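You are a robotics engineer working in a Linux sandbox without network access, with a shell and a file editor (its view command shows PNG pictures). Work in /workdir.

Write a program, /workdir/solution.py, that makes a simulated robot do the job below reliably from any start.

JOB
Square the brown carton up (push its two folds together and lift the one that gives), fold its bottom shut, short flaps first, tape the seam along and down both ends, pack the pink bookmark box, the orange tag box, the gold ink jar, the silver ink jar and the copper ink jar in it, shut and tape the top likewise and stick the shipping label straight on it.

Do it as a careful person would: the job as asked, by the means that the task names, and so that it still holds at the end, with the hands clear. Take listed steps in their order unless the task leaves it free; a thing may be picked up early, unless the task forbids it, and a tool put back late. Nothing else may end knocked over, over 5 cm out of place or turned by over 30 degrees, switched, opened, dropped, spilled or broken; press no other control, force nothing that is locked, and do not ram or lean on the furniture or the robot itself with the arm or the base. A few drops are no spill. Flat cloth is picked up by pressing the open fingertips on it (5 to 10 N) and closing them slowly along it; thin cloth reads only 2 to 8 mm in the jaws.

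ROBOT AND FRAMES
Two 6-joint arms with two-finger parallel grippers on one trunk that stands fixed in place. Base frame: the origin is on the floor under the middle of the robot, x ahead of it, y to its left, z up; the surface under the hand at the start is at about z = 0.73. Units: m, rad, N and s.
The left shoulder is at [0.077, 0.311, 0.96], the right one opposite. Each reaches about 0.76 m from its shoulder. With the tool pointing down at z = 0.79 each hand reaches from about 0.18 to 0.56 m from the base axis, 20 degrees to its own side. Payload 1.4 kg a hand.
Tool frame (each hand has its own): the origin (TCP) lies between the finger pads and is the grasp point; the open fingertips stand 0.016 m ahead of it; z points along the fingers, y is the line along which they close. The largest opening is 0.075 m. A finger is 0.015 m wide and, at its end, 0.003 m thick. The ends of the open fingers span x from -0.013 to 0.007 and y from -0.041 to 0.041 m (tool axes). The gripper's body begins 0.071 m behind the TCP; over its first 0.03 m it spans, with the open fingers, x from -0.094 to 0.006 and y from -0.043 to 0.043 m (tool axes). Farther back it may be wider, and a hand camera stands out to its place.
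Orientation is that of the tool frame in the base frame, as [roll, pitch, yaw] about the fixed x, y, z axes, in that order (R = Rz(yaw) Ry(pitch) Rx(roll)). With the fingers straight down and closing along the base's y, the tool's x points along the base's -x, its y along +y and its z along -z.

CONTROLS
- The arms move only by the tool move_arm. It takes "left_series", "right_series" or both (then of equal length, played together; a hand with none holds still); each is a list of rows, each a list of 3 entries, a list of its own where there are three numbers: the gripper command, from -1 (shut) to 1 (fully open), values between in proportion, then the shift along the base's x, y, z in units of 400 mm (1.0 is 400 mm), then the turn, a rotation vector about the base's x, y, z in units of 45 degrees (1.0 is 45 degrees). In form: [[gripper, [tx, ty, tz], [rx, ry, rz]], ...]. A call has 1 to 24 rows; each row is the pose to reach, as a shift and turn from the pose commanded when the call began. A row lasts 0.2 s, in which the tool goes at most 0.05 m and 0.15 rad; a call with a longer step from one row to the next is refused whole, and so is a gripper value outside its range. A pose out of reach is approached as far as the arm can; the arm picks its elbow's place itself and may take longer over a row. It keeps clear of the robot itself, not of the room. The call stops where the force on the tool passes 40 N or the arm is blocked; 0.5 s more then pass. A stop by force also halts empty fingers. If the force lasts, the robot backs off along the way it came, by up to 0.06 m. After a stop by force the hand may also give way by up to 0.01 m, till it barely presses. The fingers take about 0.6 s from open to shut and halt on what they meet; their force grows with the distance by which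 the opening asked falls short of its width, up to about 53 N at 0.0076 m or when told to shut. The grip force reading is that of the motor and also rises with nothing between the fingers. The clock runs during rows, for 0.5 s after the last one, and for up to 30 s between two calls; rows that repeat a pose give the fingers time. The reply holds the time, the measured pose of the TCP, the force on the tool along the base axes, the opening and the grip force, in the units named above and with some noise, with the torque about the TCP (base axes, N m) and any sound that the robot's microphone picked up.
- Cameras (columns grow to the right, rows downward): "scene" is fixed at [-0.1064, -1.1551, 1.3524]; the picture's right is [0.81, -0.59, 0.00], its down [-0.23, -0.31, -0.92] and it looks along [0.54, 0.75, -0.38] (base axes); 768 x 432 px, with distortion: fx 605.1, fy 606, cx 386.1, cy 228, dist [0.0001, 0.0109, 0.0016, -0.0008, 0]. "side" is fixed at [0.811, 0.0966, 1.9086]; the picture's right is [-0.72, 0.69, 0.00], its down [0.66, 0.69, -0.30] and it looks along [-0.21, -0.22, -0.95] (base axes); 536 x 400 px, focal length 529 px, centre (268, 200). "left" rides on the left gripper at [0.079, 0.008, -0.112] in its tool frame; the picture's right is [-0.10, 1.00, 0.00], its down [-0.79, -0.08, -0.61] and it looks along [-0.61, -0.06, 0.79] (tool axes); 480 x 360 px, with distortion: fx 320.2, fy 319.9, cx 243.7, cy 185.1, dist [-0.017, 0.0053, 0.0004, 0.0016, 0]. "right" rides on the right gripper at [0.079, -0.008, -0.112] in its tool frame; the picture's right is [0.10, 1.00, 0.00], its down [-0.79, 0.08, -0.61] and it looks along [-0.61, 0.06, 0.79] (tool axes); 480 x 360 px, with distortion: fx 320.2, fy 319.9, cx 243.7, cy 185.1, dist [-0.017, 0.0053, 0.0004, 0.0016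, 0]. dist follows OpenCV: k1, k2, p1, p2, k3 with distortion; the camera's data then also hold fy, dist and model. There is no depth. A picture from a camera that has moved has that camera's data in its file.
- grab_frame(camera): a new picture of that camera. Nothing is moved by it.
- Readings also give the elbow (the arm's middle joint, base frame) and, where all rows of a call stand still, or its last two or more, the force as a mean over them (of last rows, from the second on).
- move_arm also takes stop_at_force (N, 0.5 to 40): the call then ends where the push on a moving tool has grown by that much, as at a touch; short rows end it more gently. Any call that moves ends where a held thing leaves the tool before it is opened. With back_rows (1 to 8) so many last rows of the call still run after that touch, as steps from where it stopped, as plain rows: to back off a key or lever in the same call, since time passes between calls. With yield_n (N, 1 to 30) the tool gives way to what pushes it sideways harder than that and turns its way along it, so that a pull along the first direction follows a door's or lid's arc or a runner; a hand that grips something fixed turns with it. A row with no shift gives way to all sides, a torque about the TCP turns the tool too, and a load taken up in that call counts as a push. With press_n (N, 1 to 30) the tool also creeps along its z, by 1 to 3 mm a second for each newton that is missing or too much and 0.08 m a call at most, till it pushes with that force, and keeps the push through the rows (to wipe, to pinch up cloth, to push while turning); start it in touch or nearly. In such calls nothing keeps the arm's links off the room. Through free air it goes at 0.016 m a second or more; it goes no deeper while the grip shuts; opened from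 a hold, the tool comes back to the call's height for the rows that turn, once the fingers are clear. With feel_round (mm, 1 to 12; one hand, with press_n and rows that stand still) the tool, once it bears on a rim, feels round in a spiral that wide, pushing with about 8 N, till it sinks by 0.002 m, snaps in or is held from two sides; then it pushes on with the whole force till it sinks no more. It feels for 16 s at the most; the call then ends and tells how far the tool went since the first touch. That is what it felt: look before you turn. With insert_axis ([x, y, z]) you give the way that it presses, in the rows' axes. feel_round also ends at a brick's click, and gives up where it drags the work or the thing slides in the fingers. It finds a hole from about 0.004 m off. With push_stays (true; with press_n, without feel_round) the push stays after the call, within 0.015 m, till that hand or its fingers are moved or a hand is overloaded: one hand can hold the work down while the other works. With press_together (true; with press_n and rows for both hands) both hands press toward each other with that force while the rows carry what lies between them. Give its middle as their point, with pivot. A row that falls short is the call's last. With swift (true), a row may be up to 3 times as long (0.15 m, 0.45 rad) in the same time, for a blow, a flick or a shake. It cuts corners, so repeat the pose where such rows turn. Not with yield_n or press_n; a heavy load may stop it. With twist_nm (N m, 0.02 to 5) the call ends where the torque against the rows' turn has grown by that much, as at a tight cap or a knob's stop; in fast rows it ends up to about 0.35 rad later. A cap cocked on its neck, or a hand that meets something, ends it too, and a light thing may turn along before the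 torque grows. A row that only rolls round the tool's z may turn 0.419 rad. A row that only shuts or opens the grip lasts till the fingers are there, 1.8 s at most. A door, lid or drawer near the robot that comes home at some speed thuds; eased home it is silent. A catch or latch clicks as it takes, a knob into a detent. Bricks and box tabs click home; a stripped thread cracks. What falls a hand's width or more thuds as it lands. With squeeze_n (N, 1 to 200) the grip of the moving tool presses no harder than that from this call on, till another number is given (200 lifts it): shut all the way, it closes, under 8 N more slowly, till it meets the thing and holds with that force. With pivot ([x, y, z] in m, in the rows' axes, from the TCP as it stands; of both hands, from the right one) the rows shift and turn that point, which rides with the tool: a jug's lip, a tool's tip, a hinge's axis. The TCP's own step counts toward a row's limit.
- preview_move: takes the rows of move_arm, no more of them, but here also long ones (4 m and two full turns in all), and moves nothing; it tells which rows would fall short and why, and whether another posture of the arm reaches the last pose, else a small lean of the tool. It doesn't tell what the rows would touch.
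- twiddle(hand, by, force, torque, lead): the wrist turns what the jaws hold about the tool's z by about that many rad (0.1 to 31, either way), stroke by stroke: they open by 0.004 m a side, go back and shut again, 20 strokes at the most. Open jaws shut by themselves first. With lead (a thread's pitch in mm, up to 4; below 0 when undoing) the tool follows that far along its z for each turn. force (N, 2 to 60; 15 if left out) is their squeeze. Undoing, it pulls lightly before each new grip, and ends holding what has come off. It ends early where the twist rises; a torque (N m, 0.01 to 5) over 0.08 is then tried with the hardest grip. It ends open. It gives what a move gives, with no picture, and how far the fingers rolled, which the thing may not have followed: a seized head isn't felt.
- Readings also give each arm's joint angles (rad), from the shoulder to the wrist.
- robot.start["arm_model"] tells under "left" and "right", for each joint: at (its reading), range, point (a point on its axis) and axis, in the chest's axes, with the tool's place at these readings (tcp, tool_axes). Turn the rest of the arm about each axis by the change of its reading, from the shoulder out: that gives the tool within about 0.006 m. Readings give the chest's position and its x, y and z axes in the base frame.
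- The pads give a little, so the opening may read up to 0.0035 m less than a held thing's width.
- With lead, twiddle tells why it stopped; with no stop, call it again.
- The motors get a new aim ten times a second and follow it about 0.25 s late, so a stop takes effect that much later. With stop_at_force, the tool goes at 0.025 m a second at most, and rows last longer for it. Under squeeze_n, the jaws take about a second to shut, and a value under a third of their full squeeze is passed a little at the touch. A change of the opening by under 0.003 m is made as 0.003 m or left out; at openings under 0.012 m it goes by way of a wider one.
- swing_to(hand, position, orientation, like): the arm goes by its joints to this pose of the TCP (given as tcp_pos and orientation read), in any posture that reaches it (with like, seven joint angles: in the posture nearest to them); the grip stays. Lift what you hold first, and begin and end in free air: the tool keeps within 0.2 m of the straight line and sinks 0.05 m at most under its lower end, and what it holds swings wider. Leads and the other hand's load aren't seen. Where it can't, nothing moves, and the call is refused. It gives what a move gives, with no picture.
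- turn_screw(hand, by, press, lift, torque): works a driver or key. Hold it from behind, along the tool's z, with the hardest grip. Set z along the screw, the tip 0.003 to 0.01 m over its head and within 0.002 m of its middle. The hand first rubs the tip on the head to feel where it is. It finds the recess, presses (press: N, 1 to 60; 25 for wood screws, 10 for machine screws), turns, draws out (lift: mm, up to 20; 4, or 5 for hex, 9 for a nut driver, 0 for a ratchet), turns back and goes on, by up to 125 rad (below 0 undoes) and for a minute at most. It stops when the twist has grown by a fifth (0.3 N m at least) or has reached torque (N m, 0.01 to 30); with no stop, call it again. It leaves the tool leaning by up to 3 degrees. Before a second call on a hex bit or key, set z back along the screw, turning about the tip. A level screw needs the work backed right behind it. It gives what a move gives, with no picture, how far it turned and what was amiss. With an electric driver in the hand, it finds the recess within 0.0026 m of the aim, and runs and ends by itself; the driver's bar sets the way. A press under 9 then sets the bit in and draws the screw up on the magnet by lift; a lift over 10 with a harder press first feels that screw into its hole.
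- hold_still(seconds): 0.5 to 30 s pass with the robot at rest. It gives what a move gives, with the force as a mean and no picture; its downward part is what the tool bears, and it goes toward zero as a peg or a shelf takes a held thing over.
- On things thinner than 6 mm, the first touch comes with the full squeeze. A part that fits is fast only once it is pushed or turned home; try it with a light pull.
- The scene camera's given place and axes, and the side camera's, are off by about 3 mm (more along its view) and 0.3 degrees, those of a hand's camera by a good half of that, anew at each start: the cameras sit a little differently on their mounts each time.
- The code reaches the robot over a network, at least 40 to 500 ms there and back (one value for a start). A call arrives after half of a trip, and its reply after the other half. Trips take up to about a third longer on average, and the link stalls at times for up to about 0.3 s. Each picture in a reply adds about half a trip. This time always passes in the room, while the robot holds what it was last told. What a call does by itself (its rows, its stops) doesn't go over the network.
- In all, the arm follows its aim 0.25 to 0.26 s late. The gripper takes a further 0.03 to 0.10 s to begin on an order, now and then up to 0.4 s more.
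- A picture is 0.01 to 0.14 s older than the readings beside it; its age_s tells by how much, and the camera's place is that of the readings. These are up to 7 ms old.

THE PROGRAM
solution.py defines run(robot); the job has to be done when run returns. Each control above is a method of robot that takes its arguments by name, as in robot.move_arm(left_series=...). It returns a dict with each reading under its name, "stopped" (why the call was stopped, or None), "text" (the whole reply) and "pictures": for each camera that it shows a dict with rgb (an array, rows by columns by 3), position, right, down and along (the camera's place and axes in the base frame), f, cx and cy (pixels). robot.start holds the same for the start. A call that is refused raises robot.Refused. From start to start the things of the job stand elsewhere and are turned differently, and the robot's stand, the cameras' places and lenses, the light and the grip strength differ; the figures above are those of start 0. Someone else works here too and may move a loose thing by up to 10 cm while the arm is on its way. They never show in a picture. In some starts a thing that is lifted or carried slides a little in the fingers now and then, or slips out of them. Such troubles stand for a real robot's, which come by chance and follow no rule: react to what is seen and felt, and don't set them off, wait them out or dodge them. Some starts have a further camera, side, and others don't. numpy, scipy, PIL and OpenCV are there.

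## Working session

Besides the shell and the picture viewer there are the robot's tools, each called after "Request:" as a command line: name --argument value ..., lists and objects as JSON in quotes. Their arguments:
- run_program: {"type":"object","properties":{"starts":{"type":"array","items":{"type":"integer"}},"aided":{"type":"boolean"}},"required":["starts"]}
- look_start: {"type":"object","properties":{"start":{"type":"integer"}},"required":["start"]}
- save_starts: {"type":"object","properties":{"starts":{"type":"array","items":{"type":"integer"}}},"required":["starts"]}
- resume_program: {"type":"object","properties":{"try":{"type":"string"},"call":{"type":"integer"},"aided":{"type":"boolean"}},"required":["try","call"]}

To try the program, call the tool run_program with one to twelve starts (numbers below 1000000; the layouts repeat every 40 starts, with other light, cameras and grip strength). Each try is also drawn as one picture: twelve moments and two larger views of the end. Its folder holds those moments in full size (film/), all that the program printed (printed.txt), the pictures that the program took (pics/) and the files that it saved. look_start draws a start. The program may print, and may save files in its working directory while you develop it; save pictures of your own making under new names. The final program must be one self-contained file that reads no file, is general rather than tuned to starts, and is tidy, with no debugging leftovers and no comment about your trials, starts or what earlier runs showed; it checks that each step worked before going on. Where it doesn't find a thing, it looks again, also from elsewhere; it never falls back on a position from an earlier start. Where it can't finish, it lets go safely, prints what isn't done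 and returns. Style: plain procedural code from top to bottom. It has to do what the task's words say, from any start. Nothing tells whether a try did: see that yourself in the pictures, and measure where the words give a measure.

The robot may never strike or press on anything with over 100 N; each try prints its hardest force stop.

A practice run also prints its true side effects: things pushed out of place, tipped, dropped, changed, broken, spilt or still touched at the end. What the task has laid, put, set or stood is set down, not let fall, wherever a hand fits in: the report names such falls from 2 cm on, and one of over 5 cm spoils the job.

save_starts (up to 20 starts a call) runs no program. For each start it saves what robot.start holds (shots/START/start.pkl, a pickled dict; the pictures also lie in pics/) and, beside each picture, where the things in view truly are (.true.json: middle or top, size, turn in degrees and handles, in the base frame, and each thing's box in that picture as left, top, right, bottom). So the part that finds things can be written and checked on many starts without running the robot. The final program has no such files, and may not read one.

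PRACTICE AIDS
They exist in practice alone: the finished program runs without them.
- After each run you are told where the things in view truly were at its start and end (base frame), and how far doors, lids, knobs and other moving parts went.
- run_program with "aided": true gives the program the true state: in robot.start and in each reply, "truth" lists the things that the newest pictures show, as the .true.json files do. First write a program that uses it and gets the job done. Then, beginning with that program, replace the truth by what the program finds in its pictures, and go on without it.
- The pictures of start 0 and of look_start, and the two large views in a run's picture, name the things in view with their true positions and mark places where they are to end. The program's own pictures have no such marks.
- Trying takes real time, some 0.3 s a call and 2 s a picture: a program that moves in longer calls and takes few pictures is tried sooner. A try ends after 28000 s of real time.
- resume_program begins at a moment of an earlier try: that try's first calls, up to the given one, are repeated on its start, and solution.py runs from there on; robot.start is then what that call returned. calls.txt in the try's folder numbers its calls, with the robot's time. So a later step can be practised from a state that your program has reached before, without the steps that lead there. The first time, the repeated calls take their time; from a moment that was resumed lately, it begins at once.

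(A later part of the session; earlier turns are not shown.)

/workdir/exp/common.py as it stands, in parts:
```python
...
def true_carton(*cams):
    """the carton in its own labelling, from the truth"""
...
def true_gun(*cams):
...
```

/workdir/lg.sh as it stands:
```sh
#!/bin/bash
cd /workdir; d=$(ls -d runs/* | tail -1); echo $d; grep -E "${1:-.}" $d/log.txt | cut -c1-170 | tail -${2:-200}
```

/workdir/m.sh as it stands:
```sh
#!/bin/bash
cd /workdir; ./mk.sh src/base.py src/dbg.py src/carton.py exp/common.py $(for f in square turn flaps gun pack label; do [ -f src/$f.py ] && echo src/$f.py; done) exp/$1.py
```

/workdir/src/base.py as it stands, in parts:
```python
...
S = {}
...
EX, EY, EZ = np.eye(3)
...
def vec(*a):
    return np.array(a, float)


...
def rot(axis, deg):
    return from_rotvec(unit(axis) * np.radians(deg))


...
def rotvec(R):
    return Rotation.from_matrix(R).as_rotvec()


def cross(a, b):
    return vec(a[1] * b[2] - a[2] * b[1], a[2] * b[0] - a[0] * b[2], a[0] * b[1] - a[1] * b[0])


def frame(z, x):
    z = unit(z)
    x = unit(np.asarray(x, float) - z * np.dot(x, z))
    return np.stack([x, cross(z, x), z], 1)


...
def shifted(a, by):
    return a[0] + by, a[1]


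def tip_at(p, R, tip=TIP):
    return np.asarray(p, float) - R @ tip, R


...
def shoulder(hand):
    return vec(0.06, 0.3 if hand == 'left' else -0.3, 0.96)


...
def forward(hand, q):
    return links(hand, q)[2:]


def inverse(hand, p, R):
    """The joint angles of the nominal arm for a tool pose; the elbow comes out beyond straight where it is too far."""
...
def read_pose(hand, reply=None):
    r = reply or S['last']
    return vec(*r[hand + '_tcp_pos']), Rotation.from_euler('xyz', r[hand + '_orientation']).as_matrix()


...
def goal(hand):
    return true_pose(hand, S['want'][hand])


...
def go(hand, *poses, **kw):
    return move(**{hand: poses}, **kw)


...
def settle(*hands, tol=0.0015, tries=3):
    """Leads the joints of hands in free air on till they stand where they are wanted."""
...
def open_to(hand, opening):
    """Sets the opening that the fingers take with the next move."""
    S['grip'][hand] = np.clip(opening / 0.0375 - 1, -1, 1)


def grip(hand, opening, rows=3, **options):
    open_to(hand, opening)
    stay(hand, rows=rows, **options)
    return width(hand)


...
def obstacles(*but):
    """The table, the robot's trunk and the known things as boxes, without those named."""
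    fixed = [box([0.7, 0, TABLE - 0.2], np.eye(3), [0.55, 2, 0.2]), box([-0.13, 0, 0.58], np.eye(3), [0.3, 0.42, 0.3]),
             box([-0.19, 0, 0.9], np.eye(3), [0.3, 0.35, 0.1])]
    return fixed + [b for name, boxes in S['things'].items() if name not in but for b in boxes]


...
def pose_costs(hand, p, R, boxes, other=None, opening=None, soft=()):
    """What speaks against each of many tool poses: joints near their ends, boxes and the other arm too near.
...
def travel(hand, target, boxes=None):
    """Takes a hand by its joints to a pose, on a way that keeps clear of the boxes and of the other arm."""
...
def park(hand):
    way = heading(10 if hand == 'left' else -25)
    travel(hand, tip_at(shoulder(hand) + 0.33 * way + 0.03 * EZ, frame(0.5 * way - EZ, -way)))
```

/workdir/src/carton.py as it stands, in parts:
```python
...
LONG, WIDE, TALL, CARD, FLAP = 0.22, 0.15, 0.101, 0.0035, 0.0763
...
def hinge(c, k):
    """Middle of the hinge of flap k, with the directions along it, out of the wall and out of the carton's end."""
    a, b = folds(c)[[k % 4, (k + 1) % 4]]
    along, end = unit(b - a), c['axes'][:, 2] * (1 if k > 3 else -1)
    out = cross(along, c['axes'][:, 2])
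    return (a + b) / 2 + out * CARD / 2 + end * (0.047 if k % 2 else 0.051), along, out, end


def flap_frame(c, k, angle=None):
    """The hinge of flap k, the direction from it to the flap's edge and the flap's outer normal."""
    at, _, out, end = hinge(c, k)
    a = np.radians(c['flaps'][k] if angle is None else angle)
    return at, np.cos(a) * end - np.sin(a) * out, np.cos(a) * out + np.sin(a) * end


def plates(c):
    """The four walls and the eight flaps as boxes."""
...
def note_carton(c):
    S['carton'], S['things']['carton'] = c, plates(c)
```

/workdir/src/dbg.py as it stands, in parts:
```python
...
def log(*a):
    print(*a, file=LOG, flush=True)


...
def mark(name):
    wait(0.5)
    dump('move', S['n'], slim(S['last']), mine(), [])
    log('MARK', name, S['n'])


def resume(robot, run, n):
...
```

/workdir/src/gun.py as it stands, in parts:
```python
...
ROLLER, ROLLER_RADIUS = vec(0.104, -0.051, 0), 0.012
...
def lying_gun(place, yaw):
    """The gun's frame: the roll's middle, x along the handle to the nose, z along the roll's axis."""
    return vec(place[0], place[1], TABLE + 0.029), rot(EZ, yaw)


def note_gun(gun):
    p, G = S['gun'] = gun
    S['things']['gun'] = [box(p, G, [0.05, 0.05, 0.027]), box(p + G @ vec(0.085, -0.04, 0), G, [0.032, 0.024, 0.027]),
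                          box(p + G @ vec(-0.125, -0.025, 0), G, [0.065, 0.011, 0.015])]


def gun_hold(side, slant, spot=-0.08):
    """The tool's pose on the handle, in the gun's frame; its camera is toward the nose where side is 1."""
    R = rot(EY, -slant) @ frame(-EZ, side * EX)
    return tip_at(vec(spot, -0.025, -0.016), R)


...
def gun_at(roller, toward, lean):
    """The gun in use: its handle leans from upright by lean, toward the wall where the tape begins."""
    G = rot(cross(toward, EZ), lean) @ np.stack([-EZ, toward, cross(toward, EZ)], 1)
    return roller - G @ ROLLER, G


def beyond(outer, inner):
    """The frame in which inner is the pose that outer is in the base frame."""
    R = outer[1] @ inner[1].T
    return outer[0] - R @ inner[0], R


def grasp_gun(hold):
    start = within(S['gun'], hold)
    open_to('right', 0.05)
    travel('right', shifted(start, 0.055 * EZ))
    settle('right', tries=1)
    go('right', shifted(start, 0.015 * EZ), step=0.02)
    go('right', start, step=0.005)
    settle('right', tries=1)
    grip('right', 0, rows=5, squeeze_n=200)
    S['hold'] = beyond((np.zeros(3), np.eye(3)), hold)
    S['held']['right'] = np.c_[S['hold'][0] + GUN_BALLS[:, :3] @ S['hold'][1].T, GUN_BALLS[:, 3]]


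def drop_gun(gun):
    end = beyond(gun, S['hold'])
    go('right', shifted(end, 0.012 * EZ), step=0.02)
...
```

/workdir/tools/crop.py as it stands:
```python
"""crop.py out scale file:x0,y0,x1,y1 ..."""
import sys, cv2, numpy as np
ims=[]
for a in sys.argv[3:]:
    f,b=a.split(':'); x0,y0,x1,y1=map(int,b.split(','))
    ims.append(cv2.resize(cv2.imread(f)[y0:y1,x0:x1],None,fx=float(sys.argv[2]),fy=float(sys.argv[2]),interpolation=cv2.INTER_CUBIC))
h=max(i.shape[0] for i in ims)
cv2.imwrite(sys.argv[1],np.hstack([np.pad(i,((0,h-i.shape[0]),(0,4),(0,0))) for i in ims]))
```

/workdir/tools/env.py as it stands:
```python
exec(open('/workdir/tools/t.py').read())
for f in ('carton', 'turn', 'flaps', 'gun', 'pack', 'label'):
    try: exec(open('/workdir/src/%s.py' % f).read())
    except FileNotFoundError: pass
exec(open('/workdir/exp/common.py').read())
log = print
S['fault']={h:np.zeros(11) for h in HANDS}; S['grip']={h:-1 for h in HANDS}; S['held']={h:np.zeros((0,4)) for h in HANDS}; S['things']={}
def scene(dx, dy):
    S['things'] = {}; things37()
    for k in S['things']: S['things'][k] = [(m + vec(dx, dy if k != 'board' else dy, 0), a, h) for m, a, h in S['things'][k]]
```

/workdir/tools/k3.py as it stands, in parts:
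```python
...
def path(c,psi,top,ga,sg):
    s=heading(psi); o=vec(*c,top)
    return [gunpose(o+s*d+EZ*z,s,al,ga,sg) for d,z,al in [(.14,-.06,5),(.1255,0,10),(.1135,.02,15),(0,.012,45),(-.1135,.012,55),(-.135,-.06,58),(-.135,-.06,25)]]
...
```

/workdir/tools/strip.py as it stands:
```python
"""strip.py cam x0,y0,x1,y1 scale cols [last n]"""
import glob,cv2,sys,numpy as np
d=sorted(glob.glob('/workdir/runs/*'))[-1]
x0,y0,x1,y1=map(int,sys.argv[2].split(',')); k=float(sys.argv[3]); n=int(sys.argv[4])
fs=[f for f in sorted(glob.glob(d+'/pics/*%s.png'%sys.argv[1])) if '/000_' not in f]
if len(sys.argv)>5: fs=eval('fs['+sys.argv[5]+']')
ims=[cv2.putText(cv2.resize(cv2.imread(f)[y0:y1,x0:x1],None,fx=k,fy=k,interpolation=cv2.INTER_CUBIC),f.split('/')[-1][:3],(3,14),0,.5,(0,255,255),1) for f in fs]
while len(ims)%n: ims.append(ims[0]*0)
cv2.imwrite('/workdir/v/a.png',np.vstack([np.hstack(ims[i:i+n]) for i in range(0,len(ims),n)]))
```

```bash
cd /workdir; cat >> src/flaps.py <<'EOF'


def seam(c, end):
    """The middle of the shut end's outer face and the direction along it, away from the left arm."""
    u = c['axes'][:, 0]
    return (hinge(c, 4 * end)[0] + hinge(c, 4 * end + 2)[0]) / 2 + CARD / 2 * EZ, u * np.sign(u @ (c['middle'] - shoulder('left')))


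def roll_flap(k):
    """The left hand takes a long flap by its corner and rolls it in."""
    c = S['carton']
    at, reach, normal = flap_frame(c, k, 0)
    axis, along = cross(normal, reach), seam(c, k // 4)[1]
    R0 = np.array([frame(np.cos(a) * along - np.sin(a) * reach, -reach) for a in np.radians([0, 10, 20, 30, 40])])
    p0 = 0.056 * reach - 0.078 * along - R0 @ vec(0.007, 0, 0.016)
    steps = [(c['flaps'][k], 0.055, 0.04), (c['flaps'][k], 0, 0.04), (20, 0, CARD), (40, 0, CARD), (60, 0, CARD), (80, 0, CARD), (48, 0, CARD), (44, 0, 0.02), (44, 0.055, 0.02)]
    way = [(at + (p0 - back * R0[..., 2]) @ rot(axis, a).T, rot(axis, a) @ R0) for a, back, _ in steps]
    rest = [b for i, b in enumerate(plates(c)) if i != 4 + k]
    costs = [pose_costs('left', p, R, obstacles('carton'), S['want']['right'], step[2], soft=rest) for (p, R), step in zip(way, steps)]
    i = (np.max(costs, 0) + 0.1 * np.sum(costs, 0)).argmin()
    log('roll', k, i, np.array(costs)[:, i].round(1))
    way = [(p[i], R[i]) for p, R in way]
    open_to('left', 0.04)
    travel('left', way[0])
    settle('left', tries=1)
    go('left', way[1], step=0.02)
    grip('left', 0, rows=4, squeeze_n=200)
    go('left', way[2] + (-3 * EZ,), *way[3:6], turn=0.08)
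    true_carton('scene')
    go('left', way[6] + (-EZ,), turn=0.08, rest=0)
    true_carton('scene')
    open_to('left', 0.02)
    go('left', way[7] + (0 * EZ,), rest=2)
    go('left', way[8], step=0.015)
    note_carton(true_carton('scene', 'side'))


def press_flaps(end):
    """The left hand's open fingers, one on each long flap, press both shut and stay there."""
    c = S['carton']
    middle, along = seam(c, end)
    corner = vec(0.007, 0, 0.016)
    R = frame(along - 0.4 * EZ, -EZ)
    spot = middle - 0.085 * along
    open_to('left', 0.075)
    travel('left', tip_at(spot + 0.075 * EZ, R, corner))
    settle('left', tries=2)
    S['point']['left'] = corner
    for height, opening, force in ((0.045, 0.075, 1), (0.035, 0.07, 8), (0.022, 0.06, 12), (0.01, 0.05, 14), (0, 0.042, 16), (-0.002, 0.042, 18)):
        open_to('left', opening)
        go('left', tip_at(spot + height * EZ, R, corner) + (-force * EZ,), step=0.01)
        true_carton('scene')
    note_carton(true_carton('side'))
EOF
cat > exp/a2.py <<'EOF'

def run(robot):
    resume(robot, '045_start37', 167)
    park('right')
    roll_flap(0)
    mark('far')
    roll_flap(2)
    mark('long')
    press_flaps(0)
    mark('pressed')
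EOF
./m.sh a2; python3 tools/dry.py 045_start37 167; grep -E "roll|travel" /tmp/dry/log.txt
```

```text
dry ok 44 calls 247 s
travel right 0.003 [0.033 0.12 ]
roll 0 2 [0.  0.  0.  0.  0.  3.3 0.  0.  0. ]
travel left 0.003 [0.014 0.013]
roll 2 1 [0.  0.  0.  0.  0.  1.7 0.  0.  0. ]
travel left 0.0 [0.047 0.016]
travel left 0.003 [0.039 0.031]
```

Request:
resume_program --try "045_start37" --call 167 --aided true

```text
start 37: the program ran to its end; ended at 259 s after 44 calls; force stops 0; side effects: carton back bottom is still touched; carton front bottom is still touched; picture: runs/053_start37/film.png
truly, at the start (base frame, m): brown carton middle [0.46, -0.155, 0.732], turned -90.0 degrees; pink bookmark box middle [0.385, 0.105, 0.746], turned -90.0 degrees; brown carton inside top [0.415, -0.155, 0.808], turned -90.0 degrees; orange tag box middle [0.47, 0.105, 0.75], turned -90.0 degrees; gold ink jar middle [0.548, 0.169, 0.754], turned -90.0 degrees; silver ink jar middle [0.548, 0.105, 0.754], turned -90.0 degrees; copper ink jar middle [0.548, 0.041, 0.754], turned -90.0 degrees; shipping label middle [0.677, 0.04, 0.805], turned -90.0 degrees; brown carton left bottom flap middle [0.375, -0.12, 0.738], turned to 0.0 degrees (shut 90.0, open 0.0); brown carton front bottom flap middle [0.371, -0.155, 0.732], turned to 0.0 degrees (shut 90.0, open 0.0); brown carton left wall middle [0.46, -0.12, 0.738], turned to 2.0 degrees (shut 90.0, open 0.0); brown carton back bottom flap middle [0.371, -0.305, 0.741], turned to 0.0 degrees (shut 90.0, open 0.0); brown carton right bottom flap middle [0.375, -0.34, 0.734], turned to -0.0 degrees (shut 90.0, open 0.0); brown carton back wall middle [0.46, -0.305, 0.741], turned to 178.0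 degrees (shut 90.0, open 0.0); brown carton left top flap middle [0.545, -0.12, 0.738], turned to 0.0 degrees (shut 90.0, open 0.0); brown carton right wall middle [0.46, -0.34, 0.734], turned to 2.0 degrees (shut 90.0, open 0.0)
truly, at the end (base frame, m): brown carton middle [0.506, -0.15, 0.856], turned 133.0 degrees; pink bookmark box middle [0.385, 0.105, 0.746], turned -90.0 degrees; brown carton inside top [0.45, -0.203, 0.901], turned 133.0 degrees; orange tag box middle [0.47, 0.105, 0.75], turned -90.0 degrees; gold ink jar middle [0.548, 0.169, 0.754], turned -90.0 degrees; silver ink jar middle [0.548, 0.105, 0.754], turned -90.0 degrees; copper ink jar middle [0.548, 0.041, 0.754], turned -90.0 degrees; shipping label middle [0.677, 0.04, 0.805], turned -90.0 degrees; brown carton right bottom flap middle [0.396, -0.148, 0.902], turned to 91.5 degrees (shut 90.0, open 0.0); brown carton right wall middle [0.371, -0.119, 0.856], turned to 87.6 degrees (shut 90.0, open 0.0); brown carton back bottom flap middle [0.417, -0.225, 0.916], turned to 77.0 degrees (shut 90.0, open 0.0); brown carton front bottom flap middle [0.479, -0.176, 0.917], turned to 75.4 degrees (shut 90.0, open 0.0); brown carton back wall middle [0.39, -0.251, 0.856], turned to 92.4 degrees (shut 90.0, open 0.0); brown carton left bottom flap middle [0.499, -0.253, 0.901], turned to 93.5 degrees (shut 90.0, open 0.0); brown carton right top flap middle [0.371, -0.119, 0.772], turned to -0.0 degrees (shut 90.0, open 0.0); brown carton front top flap middle [0.505, -0.151, 0.768], turned to 1.4 degrees (shut 90.0, open 0.0)
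truly, parts that move: brown carton left bottom flap turns from 90 (shut) to 0 (open) degrees: 0 at the start, 0 to 94.2 on the way, 93.5 at the end; brown carton front bottom flap turns from 90 (shut) to 0 (open) degrees: 0 at the start, -1.3 to 83.3 on the way, 75.4 at the end; brown carton left wall turns from 90 (shut) to 0 (open) degrees: 2 at the start, 2 to 87.4 on the way, 87.4 at the end; brown carton back bottom flap turns from 90 (shut) to 0 (open) degrees: 0 at the start, -1.5 to 84.8 on the way, 77 at the end; brown carton right bottom flap turns from 90 (shut) to 0 (open) degrees: -0 at the start, -0 to 91.7 on the way, 91.5 at the end; brown carton back wall turns from 90 (shut) to 0 (open) degrees: 178 at the start, 87.6 to 178 on the way, 92.4 at the end; brown carton left top flap turns from 90 (shut) to 0 (open) degrees: 0 at the start, 0 to 0 on the way, 0 at the end; brown carton right wall turns from 90 (shut) to 0 (open) degrees: 2 at the start, 2 to 92.4 on the way, 87.6 at the end
```

```bash
cd /workdir; sed -i 's/cut -c1-170/sed -e "s, w \\[[^]]*\\],," -e "s, fit .*,," | cut -c1-150/' lg.sh; ./lg.sh . 100; python3 tools/strip.py scene 170,40,550,370 0.9 5
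```

```text
runs/053_start37
resumed 045_start37 167 196.7
travel right 0.003 [0.033 0.12 ]
  #168 r [ 356. -441.  989.] e [-3. -1. -1.] F [ 3. -2.  1.] w75.0/0 
roll 0 2 [0.  0.  0.  0.  0.  3.3 0.  0.  0. ]
travel left 0.003 [0.014 0.013]
  #169 l [432. -68. 971.] e [ -6.   2. -17.] F [-1.  1.  1.] w39.9/0 
  #170 l [440. -70. 989.] e [ 2. -1.  1.] F [-1. -0. -3.] w39.9/0 
  #171 l [ 473. -106.  971.] e [-1.  1.  2.] F [-2.  3.  0.] w39.9/0 
  #172 l [ 474. -105.  971.] e [-0.  2.  2.] F [-3.  3. -1.] w2.5/59 
  #173 l [ 428. -160.  935.] e [-2. -9. 17.] F [0. 1. 4.] w2.5/60 
   > #174 carton [ 483. -231.  873.] u [ 0.7  -0.71  0.12] open 92 [72. 94. -2. 92.  1.  0.  1. -0.]
  #175 l [ 442. -142.  952.] e [ 1. -2.  4.] F [-0. -0. -0.] w2.5/60 
   > #176 carton [ 479. -224.  861.] u [ 0.71 -0.71  0.04] open 92 [48. 94. -2. 92.  1.  0.  1. -0.]
  #177 l [ 443. -137.  946.] e [ 1.  1. -6.] F [-1.  1. -2.] w20.6/0 
  #178 l [ 396. -107.  953.] e [ -1.   3. -12.] F [ 3. -4. -2.] w20.6/0 
   > #180 carton [ 469. -216.  856.] u [ 0.77 -0.64 -0.  ] open 92 [36. 94. -1. 92.  1.  0.  1. -0.]
MARK far 181
roll 2 1 [0.  0.  0.  0.  0.  3.5 0.  0.  0. ]
travel left 0.001 [0.005 0.016]
  #182 l [ 318. -192.  971.] e [-2.  2. -8.] F [-2.  4.  0.] w39.5/0 
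  #183 l [ 320. -196.  976.] e [-0. -2. -2.] F [-1.  1. -1.] w39.5/0 
  #184 l [ 362. -229.  970.] e [ 1. -0.  0.] F [-2.  4.  1.] w39.5/0 
  #185 l [ 363. -228.  969.] e [ 1. -0.  0.] F [-2.  4. -0.] w2.5/59 
  #186 l [ 399. -182.  917.] e [-3. -2. -1.] F [-0. -2.  6.] w2.5/59 
   > #187 carton [ 471. -218.  856.] u [ 0.77 -0.64 -0.  ] open 89 [36. 94. 80. 92.  1.  0.  1. -0.]
  #188 l [ 390. -194.  948.] e [-2. -3. -1.] F [0. 1. 0.] w2.5/59 
   > #189 carton [ 472. -219.  857.] u [ 0.77 -0.64  0.  ] open 89 [36. 94. 50. 92.  1.  0.  1. -0.]
  #190 l [ 392. -194.  946.] e [ 1. -0. -6.] F [-0.  0. -1.] w19.5/0 
  #191 l [ 354. -152.  947.] e [  1.   3. -12.] F [ 2. -3. -1.] w19.5/0 
   > #193 carton [ 450. -198.  856.] u [ 0.67 -0.74 -0.  ] open 87 [36. 94. 40. 92.  1.  0.  1. -0.]
MARK long 194
travel left 0.003 [-0.003  0.02 ]
  #195 l [ 396. -136.  983.] e [ 2.  1. -6.] F [-2.  2.  1.] w75.0/0 
  #196 l [ 393. -133.  980.] e [ -1.   3. -10.] F [ 1.  0. -2.] w75.0/0 
  #197 l [ 393. -137.  986.] e [-2. -0. -4.] F [-1.  0. -1.] w75.0/0 
  #198 l [ 390. -138.  958.] e [-3. -3.  4.] F [-0.  0.  3.] w75.0/0 
   > #199 carton [ 447. -198.  856.] u [ 0.68 -0.73 -0.  ] open 87 [39. 94. 42. 92.  1.  0.  1. -0.]
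  #200 l [ 387. -138.  935.] e [-6. -3. -9.] F [ 2.  1. 10.] w69.9/0 
   > #201 carton [ 447. -198.  856.] u [ 0.68 -0.73 -0.  ] open 87 [55. 94. 58. 92.  1.  0.  1. -0.]
  #202 l [ 391. -141.  931.] e [-2. -6. -0.] F [0. 1. 3.] w60.5/2 stopped in row 3 (left hand): the arm was blocked (hand on something o
   > #203 carton [ 448. -199.  856.] u [ 0.68 -0.73 -0.  ] open 87 [66. 94. 66. 92.  1.  0.  1. -0.]
  #204 l [ 397. -144.  922.] e [ 4. -9.  3.] F [1. 1. 4.] w50.6/1 stopped in row 8 (left hand): the arm was blocked (hand on something o
   > #205 carton [ 448. -200.  856.] u [ 0.69 -0.73 -0.  ] open 87 [74. 94. 75. 92.  1.  0.  1. -0.]
  #206 l [ 396. -139.  914.] e [ 3. -4.  5.] F [-0.  0.  4.] w41.8/0 stopped in row 9 (left hand): the arm was blocked (hand on something o
   > #207 carton [ 448. -200.  856.] u [ 0.69 -0.73 -0.  ] open 87 [80. 94. 82. 92.  1.  0.  1. -0.]
  #208 l [ 397. -145.  917.] e [  4. -10.  10.] F [-0.  2.  4.] w41.8/1 stopped in row 10 (left hand): the arm was blocked (hand on something 
   > #209 carton [ 448. -200.  856.] u [ 0.69 -0.73 -0.  ] open 88 [79. 94. 80. 92.  1.  0.  1. -0.]
   > #210 carton [ 448. -200.  856.] u [ 0.69 -0.73 -0.  ] open 88 [76. 94. 78. 92.  1.  0.  1. -0.]
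MARK pressed 211
```

View /workdir/v/a.png

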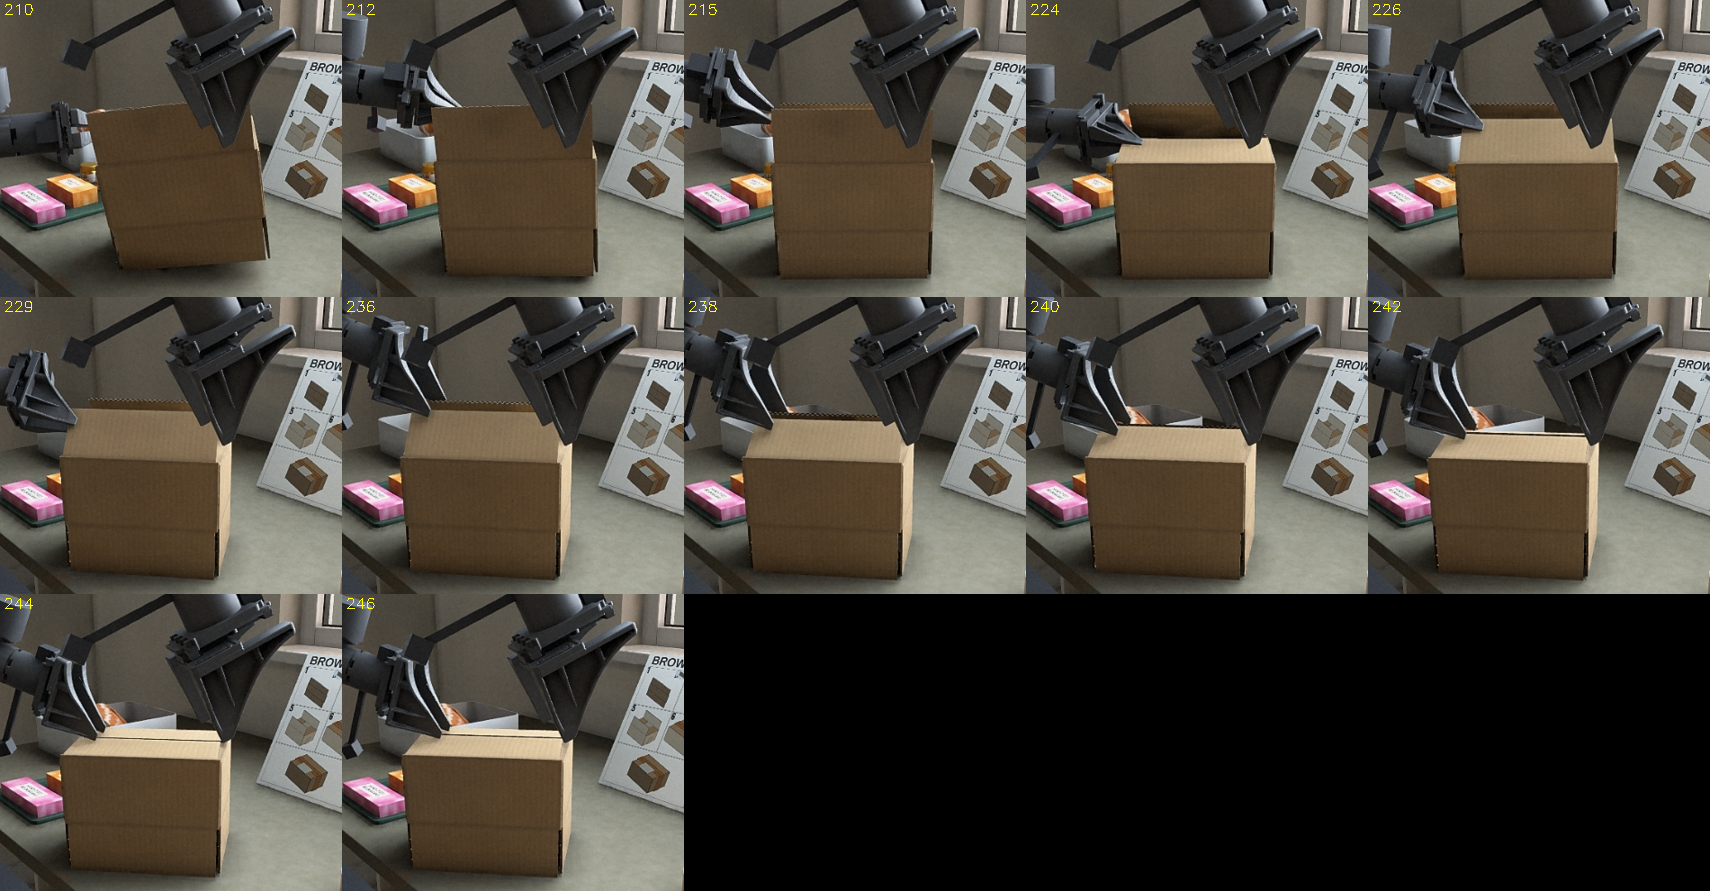

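```bash
cd /workdir; cat > tools/blk.py <<'EOF'
import sys; sys.path.insert(0,'tools')
from env import *
import pickle,glob
rows=[]
for d in sorted(glob.glob('runs/*'))[28:]:
    try: f=open(d+'/rec.pkl','rb')
    except: continue
    while True:
        try: r=pickle.load(f)
        except Exception: break
        if r[0]=='move' and len(r)>4:
            for h in r[4]:
                a=forward(h,r[3]['aim'][h]); m=read_pose(h,r[2]); q=inverse(h,*m)
                rows.append((np.linalg.norm(a[0]-m[0])*1000,np.degrees(np.linalg.norm(rotvec(a[1]@m[1].T))),d[5:8],r[1],h[0],np.degrees(r[3]['aim'][h]-q).round(0),np.round(r[2][h+'_wrist_force']),(r[2]['stopped'] or '')))
ok=sorted([r for r in rows if not r[-1] and r[1]<40],key=lambda r:-r[0])
for r in ok[:14]: print('%.0f %.0f'%r[:2],*r[2:])
print()
for r in [r for r in rows if 'blocked' in r[-1]][-8:]: print('%.0f %.0f'%r[:2],*r[2:-1],r[-1][:30])
print([r for r in rows if 'blocked' in r[-1]][-1][-1])
EOF
python3 tools/blk.py
```

```text
138 29 031 15 r [ 7.  0.  2. 11. 25.  0.] [ -0. -23.   2.] 
137 29 031 14 r [ 7.  1.  2. 10. 26.  0.] [  0. -23.   2.] 
136 29 030 19 r [ 7.  1.  2. 11. 25.  0.] [ -1. -23.   2.] 
135 29 030 17 r [ 7.  0.  2. 10. 25.  0.] [ -0. -23.   1.] 
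135 29 029 19 r [ 7.  1.  2. 11. 25.  0.] [  0. -22.   2.] 
134 29 029 17 r [ 7.  0.  2. 10. 25.  0.] [  1. -22.   2.] 
132 28 035 12 r [ 7.  1.  1. 11. 24.  0.] [  0. -22.   2.] 
131 28 035 11 r [ 7.  0.  1. 10. 25.  0.] [  1. -23.   1.] 
128 25 029 19 l [ -7.   2.  -3. -16. -16.  -5.] [-3. 28.  8.] 
128 19 028 84 r [1. 7. 3. 8. 7. 5.] [-1. -6. 16.] 
127 25 035 12 l [ -7.   2.  -2. -18. -15.  -5.] [-2. 26. 10.] 
126 25 031 15 l [ -7.   2.  -3. -16. -16.  -5.] [-2. 25.  8.] 
124 24 029 17 l [ -7.   2.  -3. -16. -15.  -5.] [-2. 26.  9.] 
124 25 030 19 l [ -7.   2.  -3. -17. -16.  -5.] [-0. 25.  9.] 

33 8 046 182 r [ 2. -0.  0. -5.  5.  2.] [-2. -1.  3.] stopped in row 2 (left hand): 
105 21 047 197 l [ -4.   3.   0.  11. -12.  -0.] [0. 4. 2.] stopped in row 2 (left hand): 
76 15 047 200 l [-3.  1.  1.  6. -9. -0.] [-1.  3.  2.] stopped in row 2 (left hand): 
158 24 049 47 l [-0.  7.  4. 12.  3.  2.] [-2.  1.  5.] stopped in row 9 (left hand): 
142 27 053 202 l [ 0.  4.  4. 19. -2.  1.] [0. 1. 3.] stopped in row 3 (left hand): 
174 31 053 204 l [ 0.  5.  6. 20.  0. -0.] [1. 1. 4.] stopped in row 8 (left hand): 
191 34 053 206 l [ 0.  5.  7. 22.  0.  1.] [-0.  0.  4.] stopped in row 9 (left hand): 
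213 39 053 208 l [ 0.  6.  7. 26. -1.  1.] [-0.  2.  4.] stopped in row 10 (left hand):
stopped in row 10 (left hand): the arm was blocked (hand on something outside); the commanded pose is now the measured one
```

```bash
cd /workdir; python3 - <<'EOF'
s=open('src/flaps.py').read()
s=s.replace("R = frame(along - 0.4 * EZ, -EZ)","R = frame(along - EZ, -EZ)").replace("spot = middle - 0.085 * along","spot = middle - 0.09 * along")
s=s.replace("((0.045, 0.075, 1), (0.035, 0.07, 8), (0.022, 0.06, 12), (0.01, 0.05, 14), (0, 0.042, 16), (-0.002, 0.042, 18))","((0.045, 0.075, 1), (0.035, 0.07, 7), (0.022, 0.055, 10), (0.01, 0.04, 12), (0, 0.03, 13))")
s=s.replace("np.radians([0, 10, 20, 30, 40])])","np.radians([0, 8, 16, 24])])")
s=s.replace("(80, 0, CARD), (48, 0, CARD), (44, 0, 0.02), (44, 0.055, 0.02)]","(78, 0, CARD), (44, 0, CARD), (40, 0, 0.03), (40, 0.055, 0.03)]").replace("open_to('left', 0.02)\n    go('left', way[7]","open_to('left', 0.03)\n    go('left', way[7]")
open('src/flaps.py','w').write(s)
s=open('src/gun.py').read()
s=s.replace("""GUN_BALLS[:, 3]]

""","""GUN_BALLS[:, 3]]
    S['load']['right'] = np.r_[S['hold'][0] + S['hold'][1] @ vec(-0.01, -0.015, 0), 4.5]
    S['things'].pop('gun')

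""",1)
s+='''

def roller_pose(end, along, height, lean):
    middle, toward = seam(S['carton'], end)
    return beyond(gun_at(middle + along * toward + height * EZ, toward, lean), S['hold'])
'''
open('src/gun.py','w').write(s)
EOF
cat > exp/a3.py <<'EOF'

def run(robot):
    resume(robot, '053_start37', 194)
    note_gun(lying_gun((.569, -.545), 10))
    grasp_gun(gun_hold(-1, 25))
    go('right', shifted(goal('right'), 0.015 * EZ), step=0.01)
    g = lying_gun((.47, -.56), 45)
    go('right', shifted(beyond(g, S['hold']), 0.015 * EZ), step=0.02)
    drop_gun(g)
    note_gun(true_gun('scene', 'right') or g)
    grasp_gun(gun_hold(1, 22))
    go('right', shifted(goal('right'), 0.05 * EZ), step=0.01)
    S['point']['right'] = S['hold'][0] + S['hold'][1] @ ROLLER
    press_flaps(0)
    L, R = LONG / 2 + CARD, ROLLER_RADIUS
    s = seam(S['carton'], 0)[1]
    travel('right', roller_pose(0, L + R + 0.03, -0.03, 30))
    settle('right')
    mark('ready')
    true_gun('scene')
    go('right', roller_pose(0, L + R + 0.01, -0.052, 30), step=.01)
    go('right', roller_pose(0, L + R, -0.052, 30) + (-3 * s,), step=.005)
    true_carton('scene')
    for along, height, lean, force in ((L + R, -0.025, 30, -3 * s), (L + R, 0, 33, -3 * s), (L + .7 * R, .7 * R, 35, -2 * s - 3 * EZ), (L - .005, R, 38, -5 * EZ), (L - .04, R, 45, -5 * EZ), (L - .07, R, 45, -5 * EZ)):
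        go('right', roller_pose(0, along, height, lean) + (force,), step=.006)
        true_carton('scene')
    true_gun('side')
    mark('half')
EOF
./m.sh a3; python3 tools/dry.py 053_start37 194; grep -E "roll|travel" /tmp/dry/log.txt
```

```text
dry ok 60 calls 310 s
travel right 0.003 [0.135 0.016]
travel right 0.003 [0.016 0.016]
travel left 0.003 [-0.003  0.024]
travel right 0.003 [ 0.023 -0.001]
```

Request:
resume_program --try "053_start37" --call 194 --aided true

```text
start 37: the program ran to its end; ended at 316 s after 60 calls; force stops 0; side effects: carton back bottom is still touched; carton front bottom is still touched; tape gun is still touched; picture: runs/054_start37/film.png
truly, at the start (base frame, m): brown carton middle [0.46, -0.155, 0.732], turned -90.0 degrees; pink bookmark box middle [0.385, 0.105, 0.746], turned -90.0 degrees; brown carton inside top [0.415, -0.155, 0.808], turned -90.0 degrees; orange tag box middle [0.47, 0.105, 0.75], turned -90.0 degrees; gold ink jar middle [0.548, 0.169, 0.754], turned -90.0 degrees; silver ink jar middle [0.548, 0.105, 0.754], turned -90.0 degrees; copper ink jar middle [0.548, 0.041, 0.754], turned -90.0 degrees; shipping label middle [0.677, 0.04, 0.805], turned -90.0 degrees; brown carton left bottom flap middle [0.375, -0.12, 0.738], turned to 0.0 degrees (shut 90.0, open 0.0); brown carton front bottom flap middle [0.371, -0.155, 0.732], turned to 0.0 degrees (shut 90.0, open 0.0); brown carton left wall middle [0.46, -0.12, 0.738], turned to 2.0 degrees (shut 90.0, open 0.0); brown carton back bottom flap middle [0.371, -0.305, 0.741], turned to 0.0 degrees (shut 90.0, open 0.0); brown carton right bottom flap middle [0.375, -0.34, 0.734], turned to -0.0 degrees (shut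 90.0, open 0.0); brown carton back wall middle [0.46, -0.305, 0.741], turned to 178.0 degrees (shut 90.0, open 0.0); brown carton left top flap middle [0.545, -0.12, 0.738], turned to 0.0 degrees (shut 90.0, open 0.0); brown carton right wall middle [0.46, -0.34, 0.734], turned to 2.0 degrees (shut 90.0, open 0.0)
truly, at the end (base frame, m): brown carton middle [0.511, -0.147, 0.856], turned 132.0 degrees; pink bookmark box middle [0.385, 0.105, 0.746], turned -90.0 degrees; brown carton inside top [0.454, -0.199, 0.901], turned 132.0 degrees; orange tag box middle [0.47, 0.105, 0.75], turned -90.0 degrees; gold ink jar middle [0.548, 0.169, 0.754], turned -90.0 degrees; silver ink jar middle [0.548, 0.105, 0.754], turned -90.0 degrees; copper ink jar middle [0.548, 0.041, 0.754], turned -90.0 degrees; shipping label middle [0.677, 0.04, 0.805], turned -90.0 degrees; brown carton right bottom flap middle [0.401, -0.143, 0.902], turned to 91.6 degrees (shut 90.0, open 0.0); brown carton right wall middle [0.376, -0.114, 0.856], turned to 87.4 degrees (shut 90.0, open 0.0); red tape gun middle [0.428, -0.248, 1.06], turned -63.0 degrees; brown carton back bottom flap middle [0.421, -0.22, 0.907], turned to 90.4 degrees (shut 90.0, open 0.0); brown carton front bottom flap middle [0.482, -0.173, 0.907], turned to 90.4 degrees (shut 90.0, open 0.0); brown carton back wall middle [0.393, -0.246, 0.856], turned to 92.6 degrees (shut 90.0, open 0.0); brown carton right top flap middle [0.376, -0.114, 0.771], turned to -0.0 degrees (shut 90.0, open 0.0); brown carton left bottom flap middle [0.502, -0.25, 0.901], turned to 93.5 degrees (shut 90.0, open 0.0)
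truly, parts that move: brown carton left bottom flap turns from 90 (shut) to 0 (open) degrees: 0 at the start, 0 to 94.2 on the way, 93.5 at the end; brown carton front bottom flap turns from 90 (shut) to 0 (open) degrees: 0 at the start, -1.3 to 90.4 on the way, 90.4 at the end; brown carton left wall turns from 90 (shut) to 0 (open) degrees: 2 at the start, 2 to 87.4 on the way, 87.4 at the end; brown carton back bottom flap turns from 90 (shut) to 0 (open) degrees: 0 at the start, -1.5 to 90.4 on the way, 90.4 at the end; brown carton right bottom flap turns from 90 (shut) to 0 (open) degrees: -0 at the start, -0 to 91.7 on the way, 91.6 at the end; brown carton back wall turns from 90 (shut) to 0 (open) degrees: 178 at the start, 87.6 to 178 on the way, 92.6 at the end; brown carton left top flap turns from 90 (shut) to 0 (open) degrees: 0 at the start, 0 to 0 on the way, 0 at the end; brown carton right wall turns from 90 (shut) to 0 (open) degrees: 2 at the start, 2 to 92.4 on the way, 87.4 at the end
```

```bash
cd /workdir; ./lg.sh . 48; python3 tools/strip.py scene 200,0,620,370 1.1 4 -8:
```

```text
runs/054_start37
  #213 r [ 430. -634.  742.] e [-1.  1. -1.] F [-0.  2.  3.] w49.8/0 
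  #214 r [ 430. -635.  742.] e [-1.  1. -1.] F [-4.  7.  2.] w50.0/0 
  #215 r [ 430. -635.  742.] e [-1.  1. -1.] F [-0.  3.  2.] w21.8/59 
  #216 r [ 427. -628.  778.] e [ -4.   7. -15.] F [-0.  1. -7.] w21.8/59 
travel left 0.003 [-0.003  0.024]
  #217 l [ 388. -134.  981.] e [-4.  1. -8.] F [-2.  4. -2.] w74.8/0 
  #218 l [ 393. -135.  991.] e [ 0. -0.  3.] F [-2.  2. -2.] w74.8/0 
  #219 l [ 392. -134.  987.] e [-1.  1. -2.] F [-4.  4. -2.] w74.8/0 
  #220 l [ 389. -131.  955.] e [-0. -0.  1.] F [-1.  1.  4.] w74.8/1 
   > #221 carton [ 450. -198.  856.] u [ 0.67 -0.74 -0.  ] open 87 [43. 94. 42. 92.  1.  0.  1. -0.]
  #222 l [ 387. -130.  932.] e [ -2.   2. -12.] F [-1.  1.  7.] w69.9/1 
   > #223 carton [ 450. -198.  856.] u [ 0.67 -0.74  0.  ] open 87 [61. 94. 61. 92.  1.  0.  1. -0.]
  #224 l [ 386. -129.  919.] e [ -4.   2. -12.] F [-1.  0. 14.] w54.6/0 
   > #225 carton [ 450. -198.  856.] u [ 0.67 -0.74 -0.  ] open 87 [76. 94. 76. 92.  1.  0.  1. -0.]
  #226 l [ 385. -128.  905.] e [ -5.   3. -14.] F [-0.  1. 16.] w39.1/0 
   > #227 carton [ 450. -198.  856.] u [ 0.67 -0.74 -0.  ] open 87 [90. 94. 90. 92.  1.  0.  1. -0.]
  #228 l [ 384. -129.  904.] e [-6.  3. -5.] F [-2.  2. 19.] w30.7/4 
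   > #229 carton [ 451. -197.  856.] u [ 0.67 -0.74 -0.  ] open 87 [90. 94. 90. 92.  1.  0.  1. -0.]
   > #230 carton [ 451. -197.  856.] u [ 0.67 -0.74 -0.  ] open 87 [90. 94. 90. 92.  1.  0.  1. -0.]
travel right 0.003 [0.023 0.02 ]
  #231 r [ 535. -423.  893.] e [ -20. -110.   14.] F [ 5. -1. -1.] w21.8/59 
  #232 r [ 559. -312.  886.] e [ 4. -0.  7.] F [-0. -0. -3.] w21.8/59 
  #233 r [ 556. -313.  880.] e [ 1. -0.  1.] F [-0. -0. -2.] w21.8/60 
  #234 r [ 556. -315.  880.] e [ 0. -3.  1.] F [-0.  0. -1.] w21.8/59 
  #235 r [ 554. -313.  878.] e [-1. -0. -1.] F [ 1. -0. -2.] w21.8/59 
MARK ready 236
   > #237 {'name': 'red tape gun', 'centre': [0.525, -0.292, 1.025], 'size': [0.307, 0.125, 0.058], 'yaw': -48.0, 'tilt': 90, 'foot_top_z': [0.86, 1.1
  #238 r [ 551. -308.  864.] e [  9. -10.   8.] F [ 4. -2. -2.] w21.8/59 
  #239 r [ 549. -302.  871.] e [ 14. -12.  14.] F [ 7. -4. -1.] w21.8/59 
   > #240 carton [ 451. -197.  856.] u [ 0.67 -0.74 -0.  ] open 87 [90. 94. 90. 92.  1.  0.  1. -0.]
  #241 r [ 542. -298.  888.] e [ 7. -8.  4.] F [ 3. -4. -6.] w21.8/59 
   > #242 carton [ 451. -197.  856.] u [ 0.67 -0.74 -0.  ] open 87 [90. 94. 90. 92.  1.  0.  1. -0.]
  #243 r [ 542. -290.  915.] e [ 6. -0.  7.] F [ 2. -2. -5.] w21.8/59 
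   > #244 carton [ 451. -197.  856.] u [ 0.67 -0.74 -0.  ] open 87 [90. 94. 90. 92.  1.  0.  1. -0.]
  #245 r [ 535. -289.  919.] e [ 3. -2.  2.] F [ 4. -2. -1.] w21.8/59 
   > #246 carton [ 451. -197.  856.] u [ 0.67 -0.74 -0.  ] open 87 [90. 94. 90. 92.  1.  0.  1. -0.]
  #247 r [ 522. -278.  920.] e [-1. -1. -0.] F [ 2. -1.  1.] w21.8/59 
     ! heard: rip
   > #248 carton [ 451. -197.  856.] u [ 0.67 -0.74  0.  ] open 87 [90. 94. 90. 92.  1.  0.  1. -0.]
  #249 r [ 494. -280.  921.] e [ -7. -29.   1.] F [  8. -10.   4.] w21.8/59 
     ! the left forearm leant on something, up to 14 N
     ! heard: rip
   > #250 carton [ 451. -197.  856.] u [ 0.67 -0.74 -0.  ] open 87 [90. 94. 90. 92.  1.  0.  1. -0.]
  #251 r [ 468. -296.  921.] e [-12. -66.   0.] F [ 12. -18.   4.] w21.8/60 
     ! the left forearm leant on something, up to 28 N
   > #252 carton [ 452. -197.  856.] u [ 0.67 -0.74 -0.  ] open 87 [90. 94. 90. 92.  1.  0.  1. -0.]
   > #253 {'name': 'red tape gun', 'centre': [0.428, -0.248, 1.06], 'size': [0.307, 0.125, 0.058], 'yaw': -63.0, 'tilt': 92, 'foot_top_z': [0.903, 1.2
MARK half 254
```

View /workdir/v/a.png

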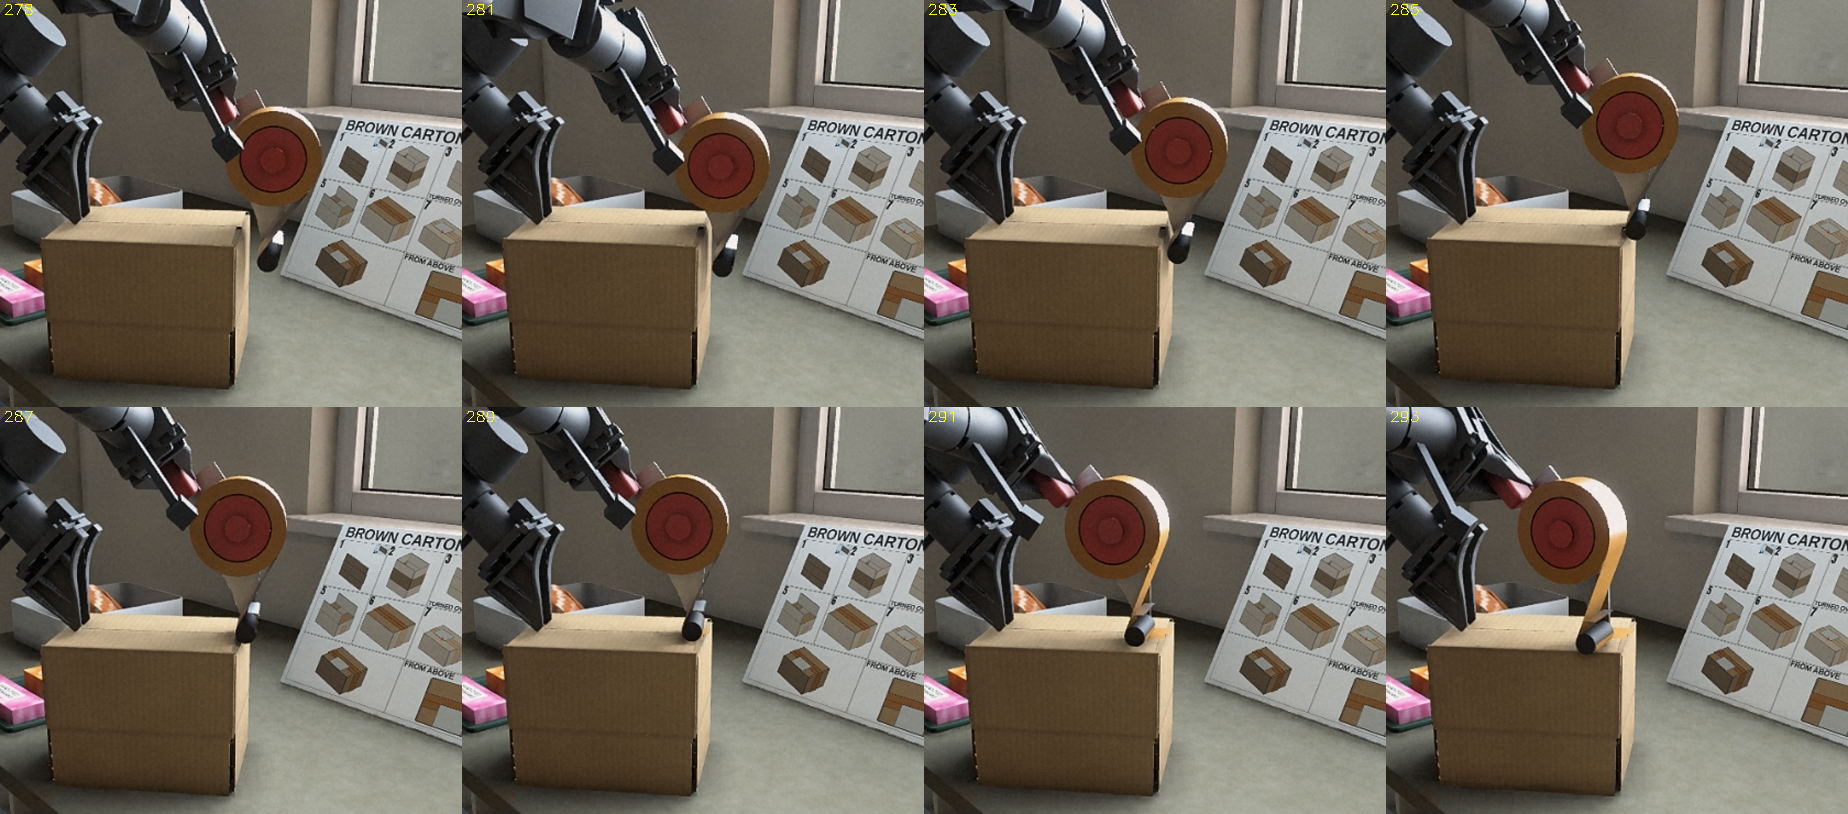

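```bash
cd /workdir; d=runs/054_start37; ls $d/pics | tail -4; python3 tools/crop.py v/a.png 3 $d/pics/293_scene.png:320,130,470,290 $(ls $d/pics/*side.png | tail -1):100,40,330,300; python3 - <<'EOF'
import pickle
f=open('runs/054_start37/rec.pkl','rb')
while True:
    try: r=pickle.load(f)
    except Exception: break
    if r[0]=='snap': last=r
    if r[0]=='move' and r[1] in (247,249): print(r[2]['text'][-400:]); print([k for k in r[2]])
t=last[5]; t=t['things'] if isinstance(t,dict) else t
print([x['name'] for x in t])
EOF
```

```text
293_scene.json
293_scene.png
294_side.json
294_side.png
7, 1.2]
right_torque: [-0.11, -0.14, 0.06]
right_gripper_width: 0.0218
right_finger_force: 59.1
right_joint angles: [0.197, -0.354, 0.0, 2.215, -0.014, 1.267, -0.883]
right_elbow: [-0.0098, -0.3141, 1.2081]
right joints allow a turn about the tool's z of: [2.967, -1.047]
chest position: [-0.0002, 0.0004, 0.96]
chest axes: [[1.0, 0.0, 0.0003], [0.0, 1.0, -0.0002], [-0.0003, 0.0002, 1.0]]
heard: rip
['stopped', 'text', 't', 'left_tcp_pos', 'left_orientation', 'left_wrist_force', 'left_torque', 'left_gripper_width', 'left_finger_force', 'left_joint angles', 'left_elbow', 'right_tcp_pos', 'right_orientation', 'right_wrist_force', 'right_torque', 'right_gripper_width', 'right_finger_force', 'right_joint angles', 'right_elbow', "right joints allow a turn about the tool's z of", 'chest position', 'chest axes', 'heard', 'truth']
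right_gripper_width: 0.0218
right_finger_force: 59.2
right_joint angles: [0.407, -0.464, 0.0, 2.361, -0.112, 1.63, -0.846]
right_elbow: [-0.03, -0.339, 1.196]
right joints allow a turn about the tool's z of: [2.967, -0.349]
the left forearm leant on something, up to 14 N
chest position: [-0.0002, 0.0004, 0.96]
chest axes: [[1.0, 0.0, 0.0003], [0.0, 1.0, -0.0001], [-0.0003, 0.0001, 1.0]]
heard: rip
['stopped', 'text', 't', 'left_tcp_pos', 'left_orientation', 'left_wrist_force', 'left_torque', 'left_gripper_width', 'left_finger_force', 'left_joint angles', 'left_elbow', 'right_tcp_pos', 'right_orientation', 'right_wrist_force', 'right_torque', 'right_gripper_width', 'right_finger_force', 'right_joint angles', 'right_elbow', "right joints allow a turn about the tool's z of", 'the left forearm leant on something, up to 14 N', 'chest position', 'chest axes', 'heard', 'truth']
['brown carton', 'pink bookmark box', 'brown carton inside', 'orange tag box', 'gold ink jar', 'silver ink jar', 'copper ink jar', 'shipping label', 'brown carton right bottom flap', 'brown carton right wall', 'red tape gun', 'brown carton back bottom flap', 'brown carton front bottom flap', 'brown carton back wall', 'brown carton right top flap', 'brown carton left bottom flap']
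```

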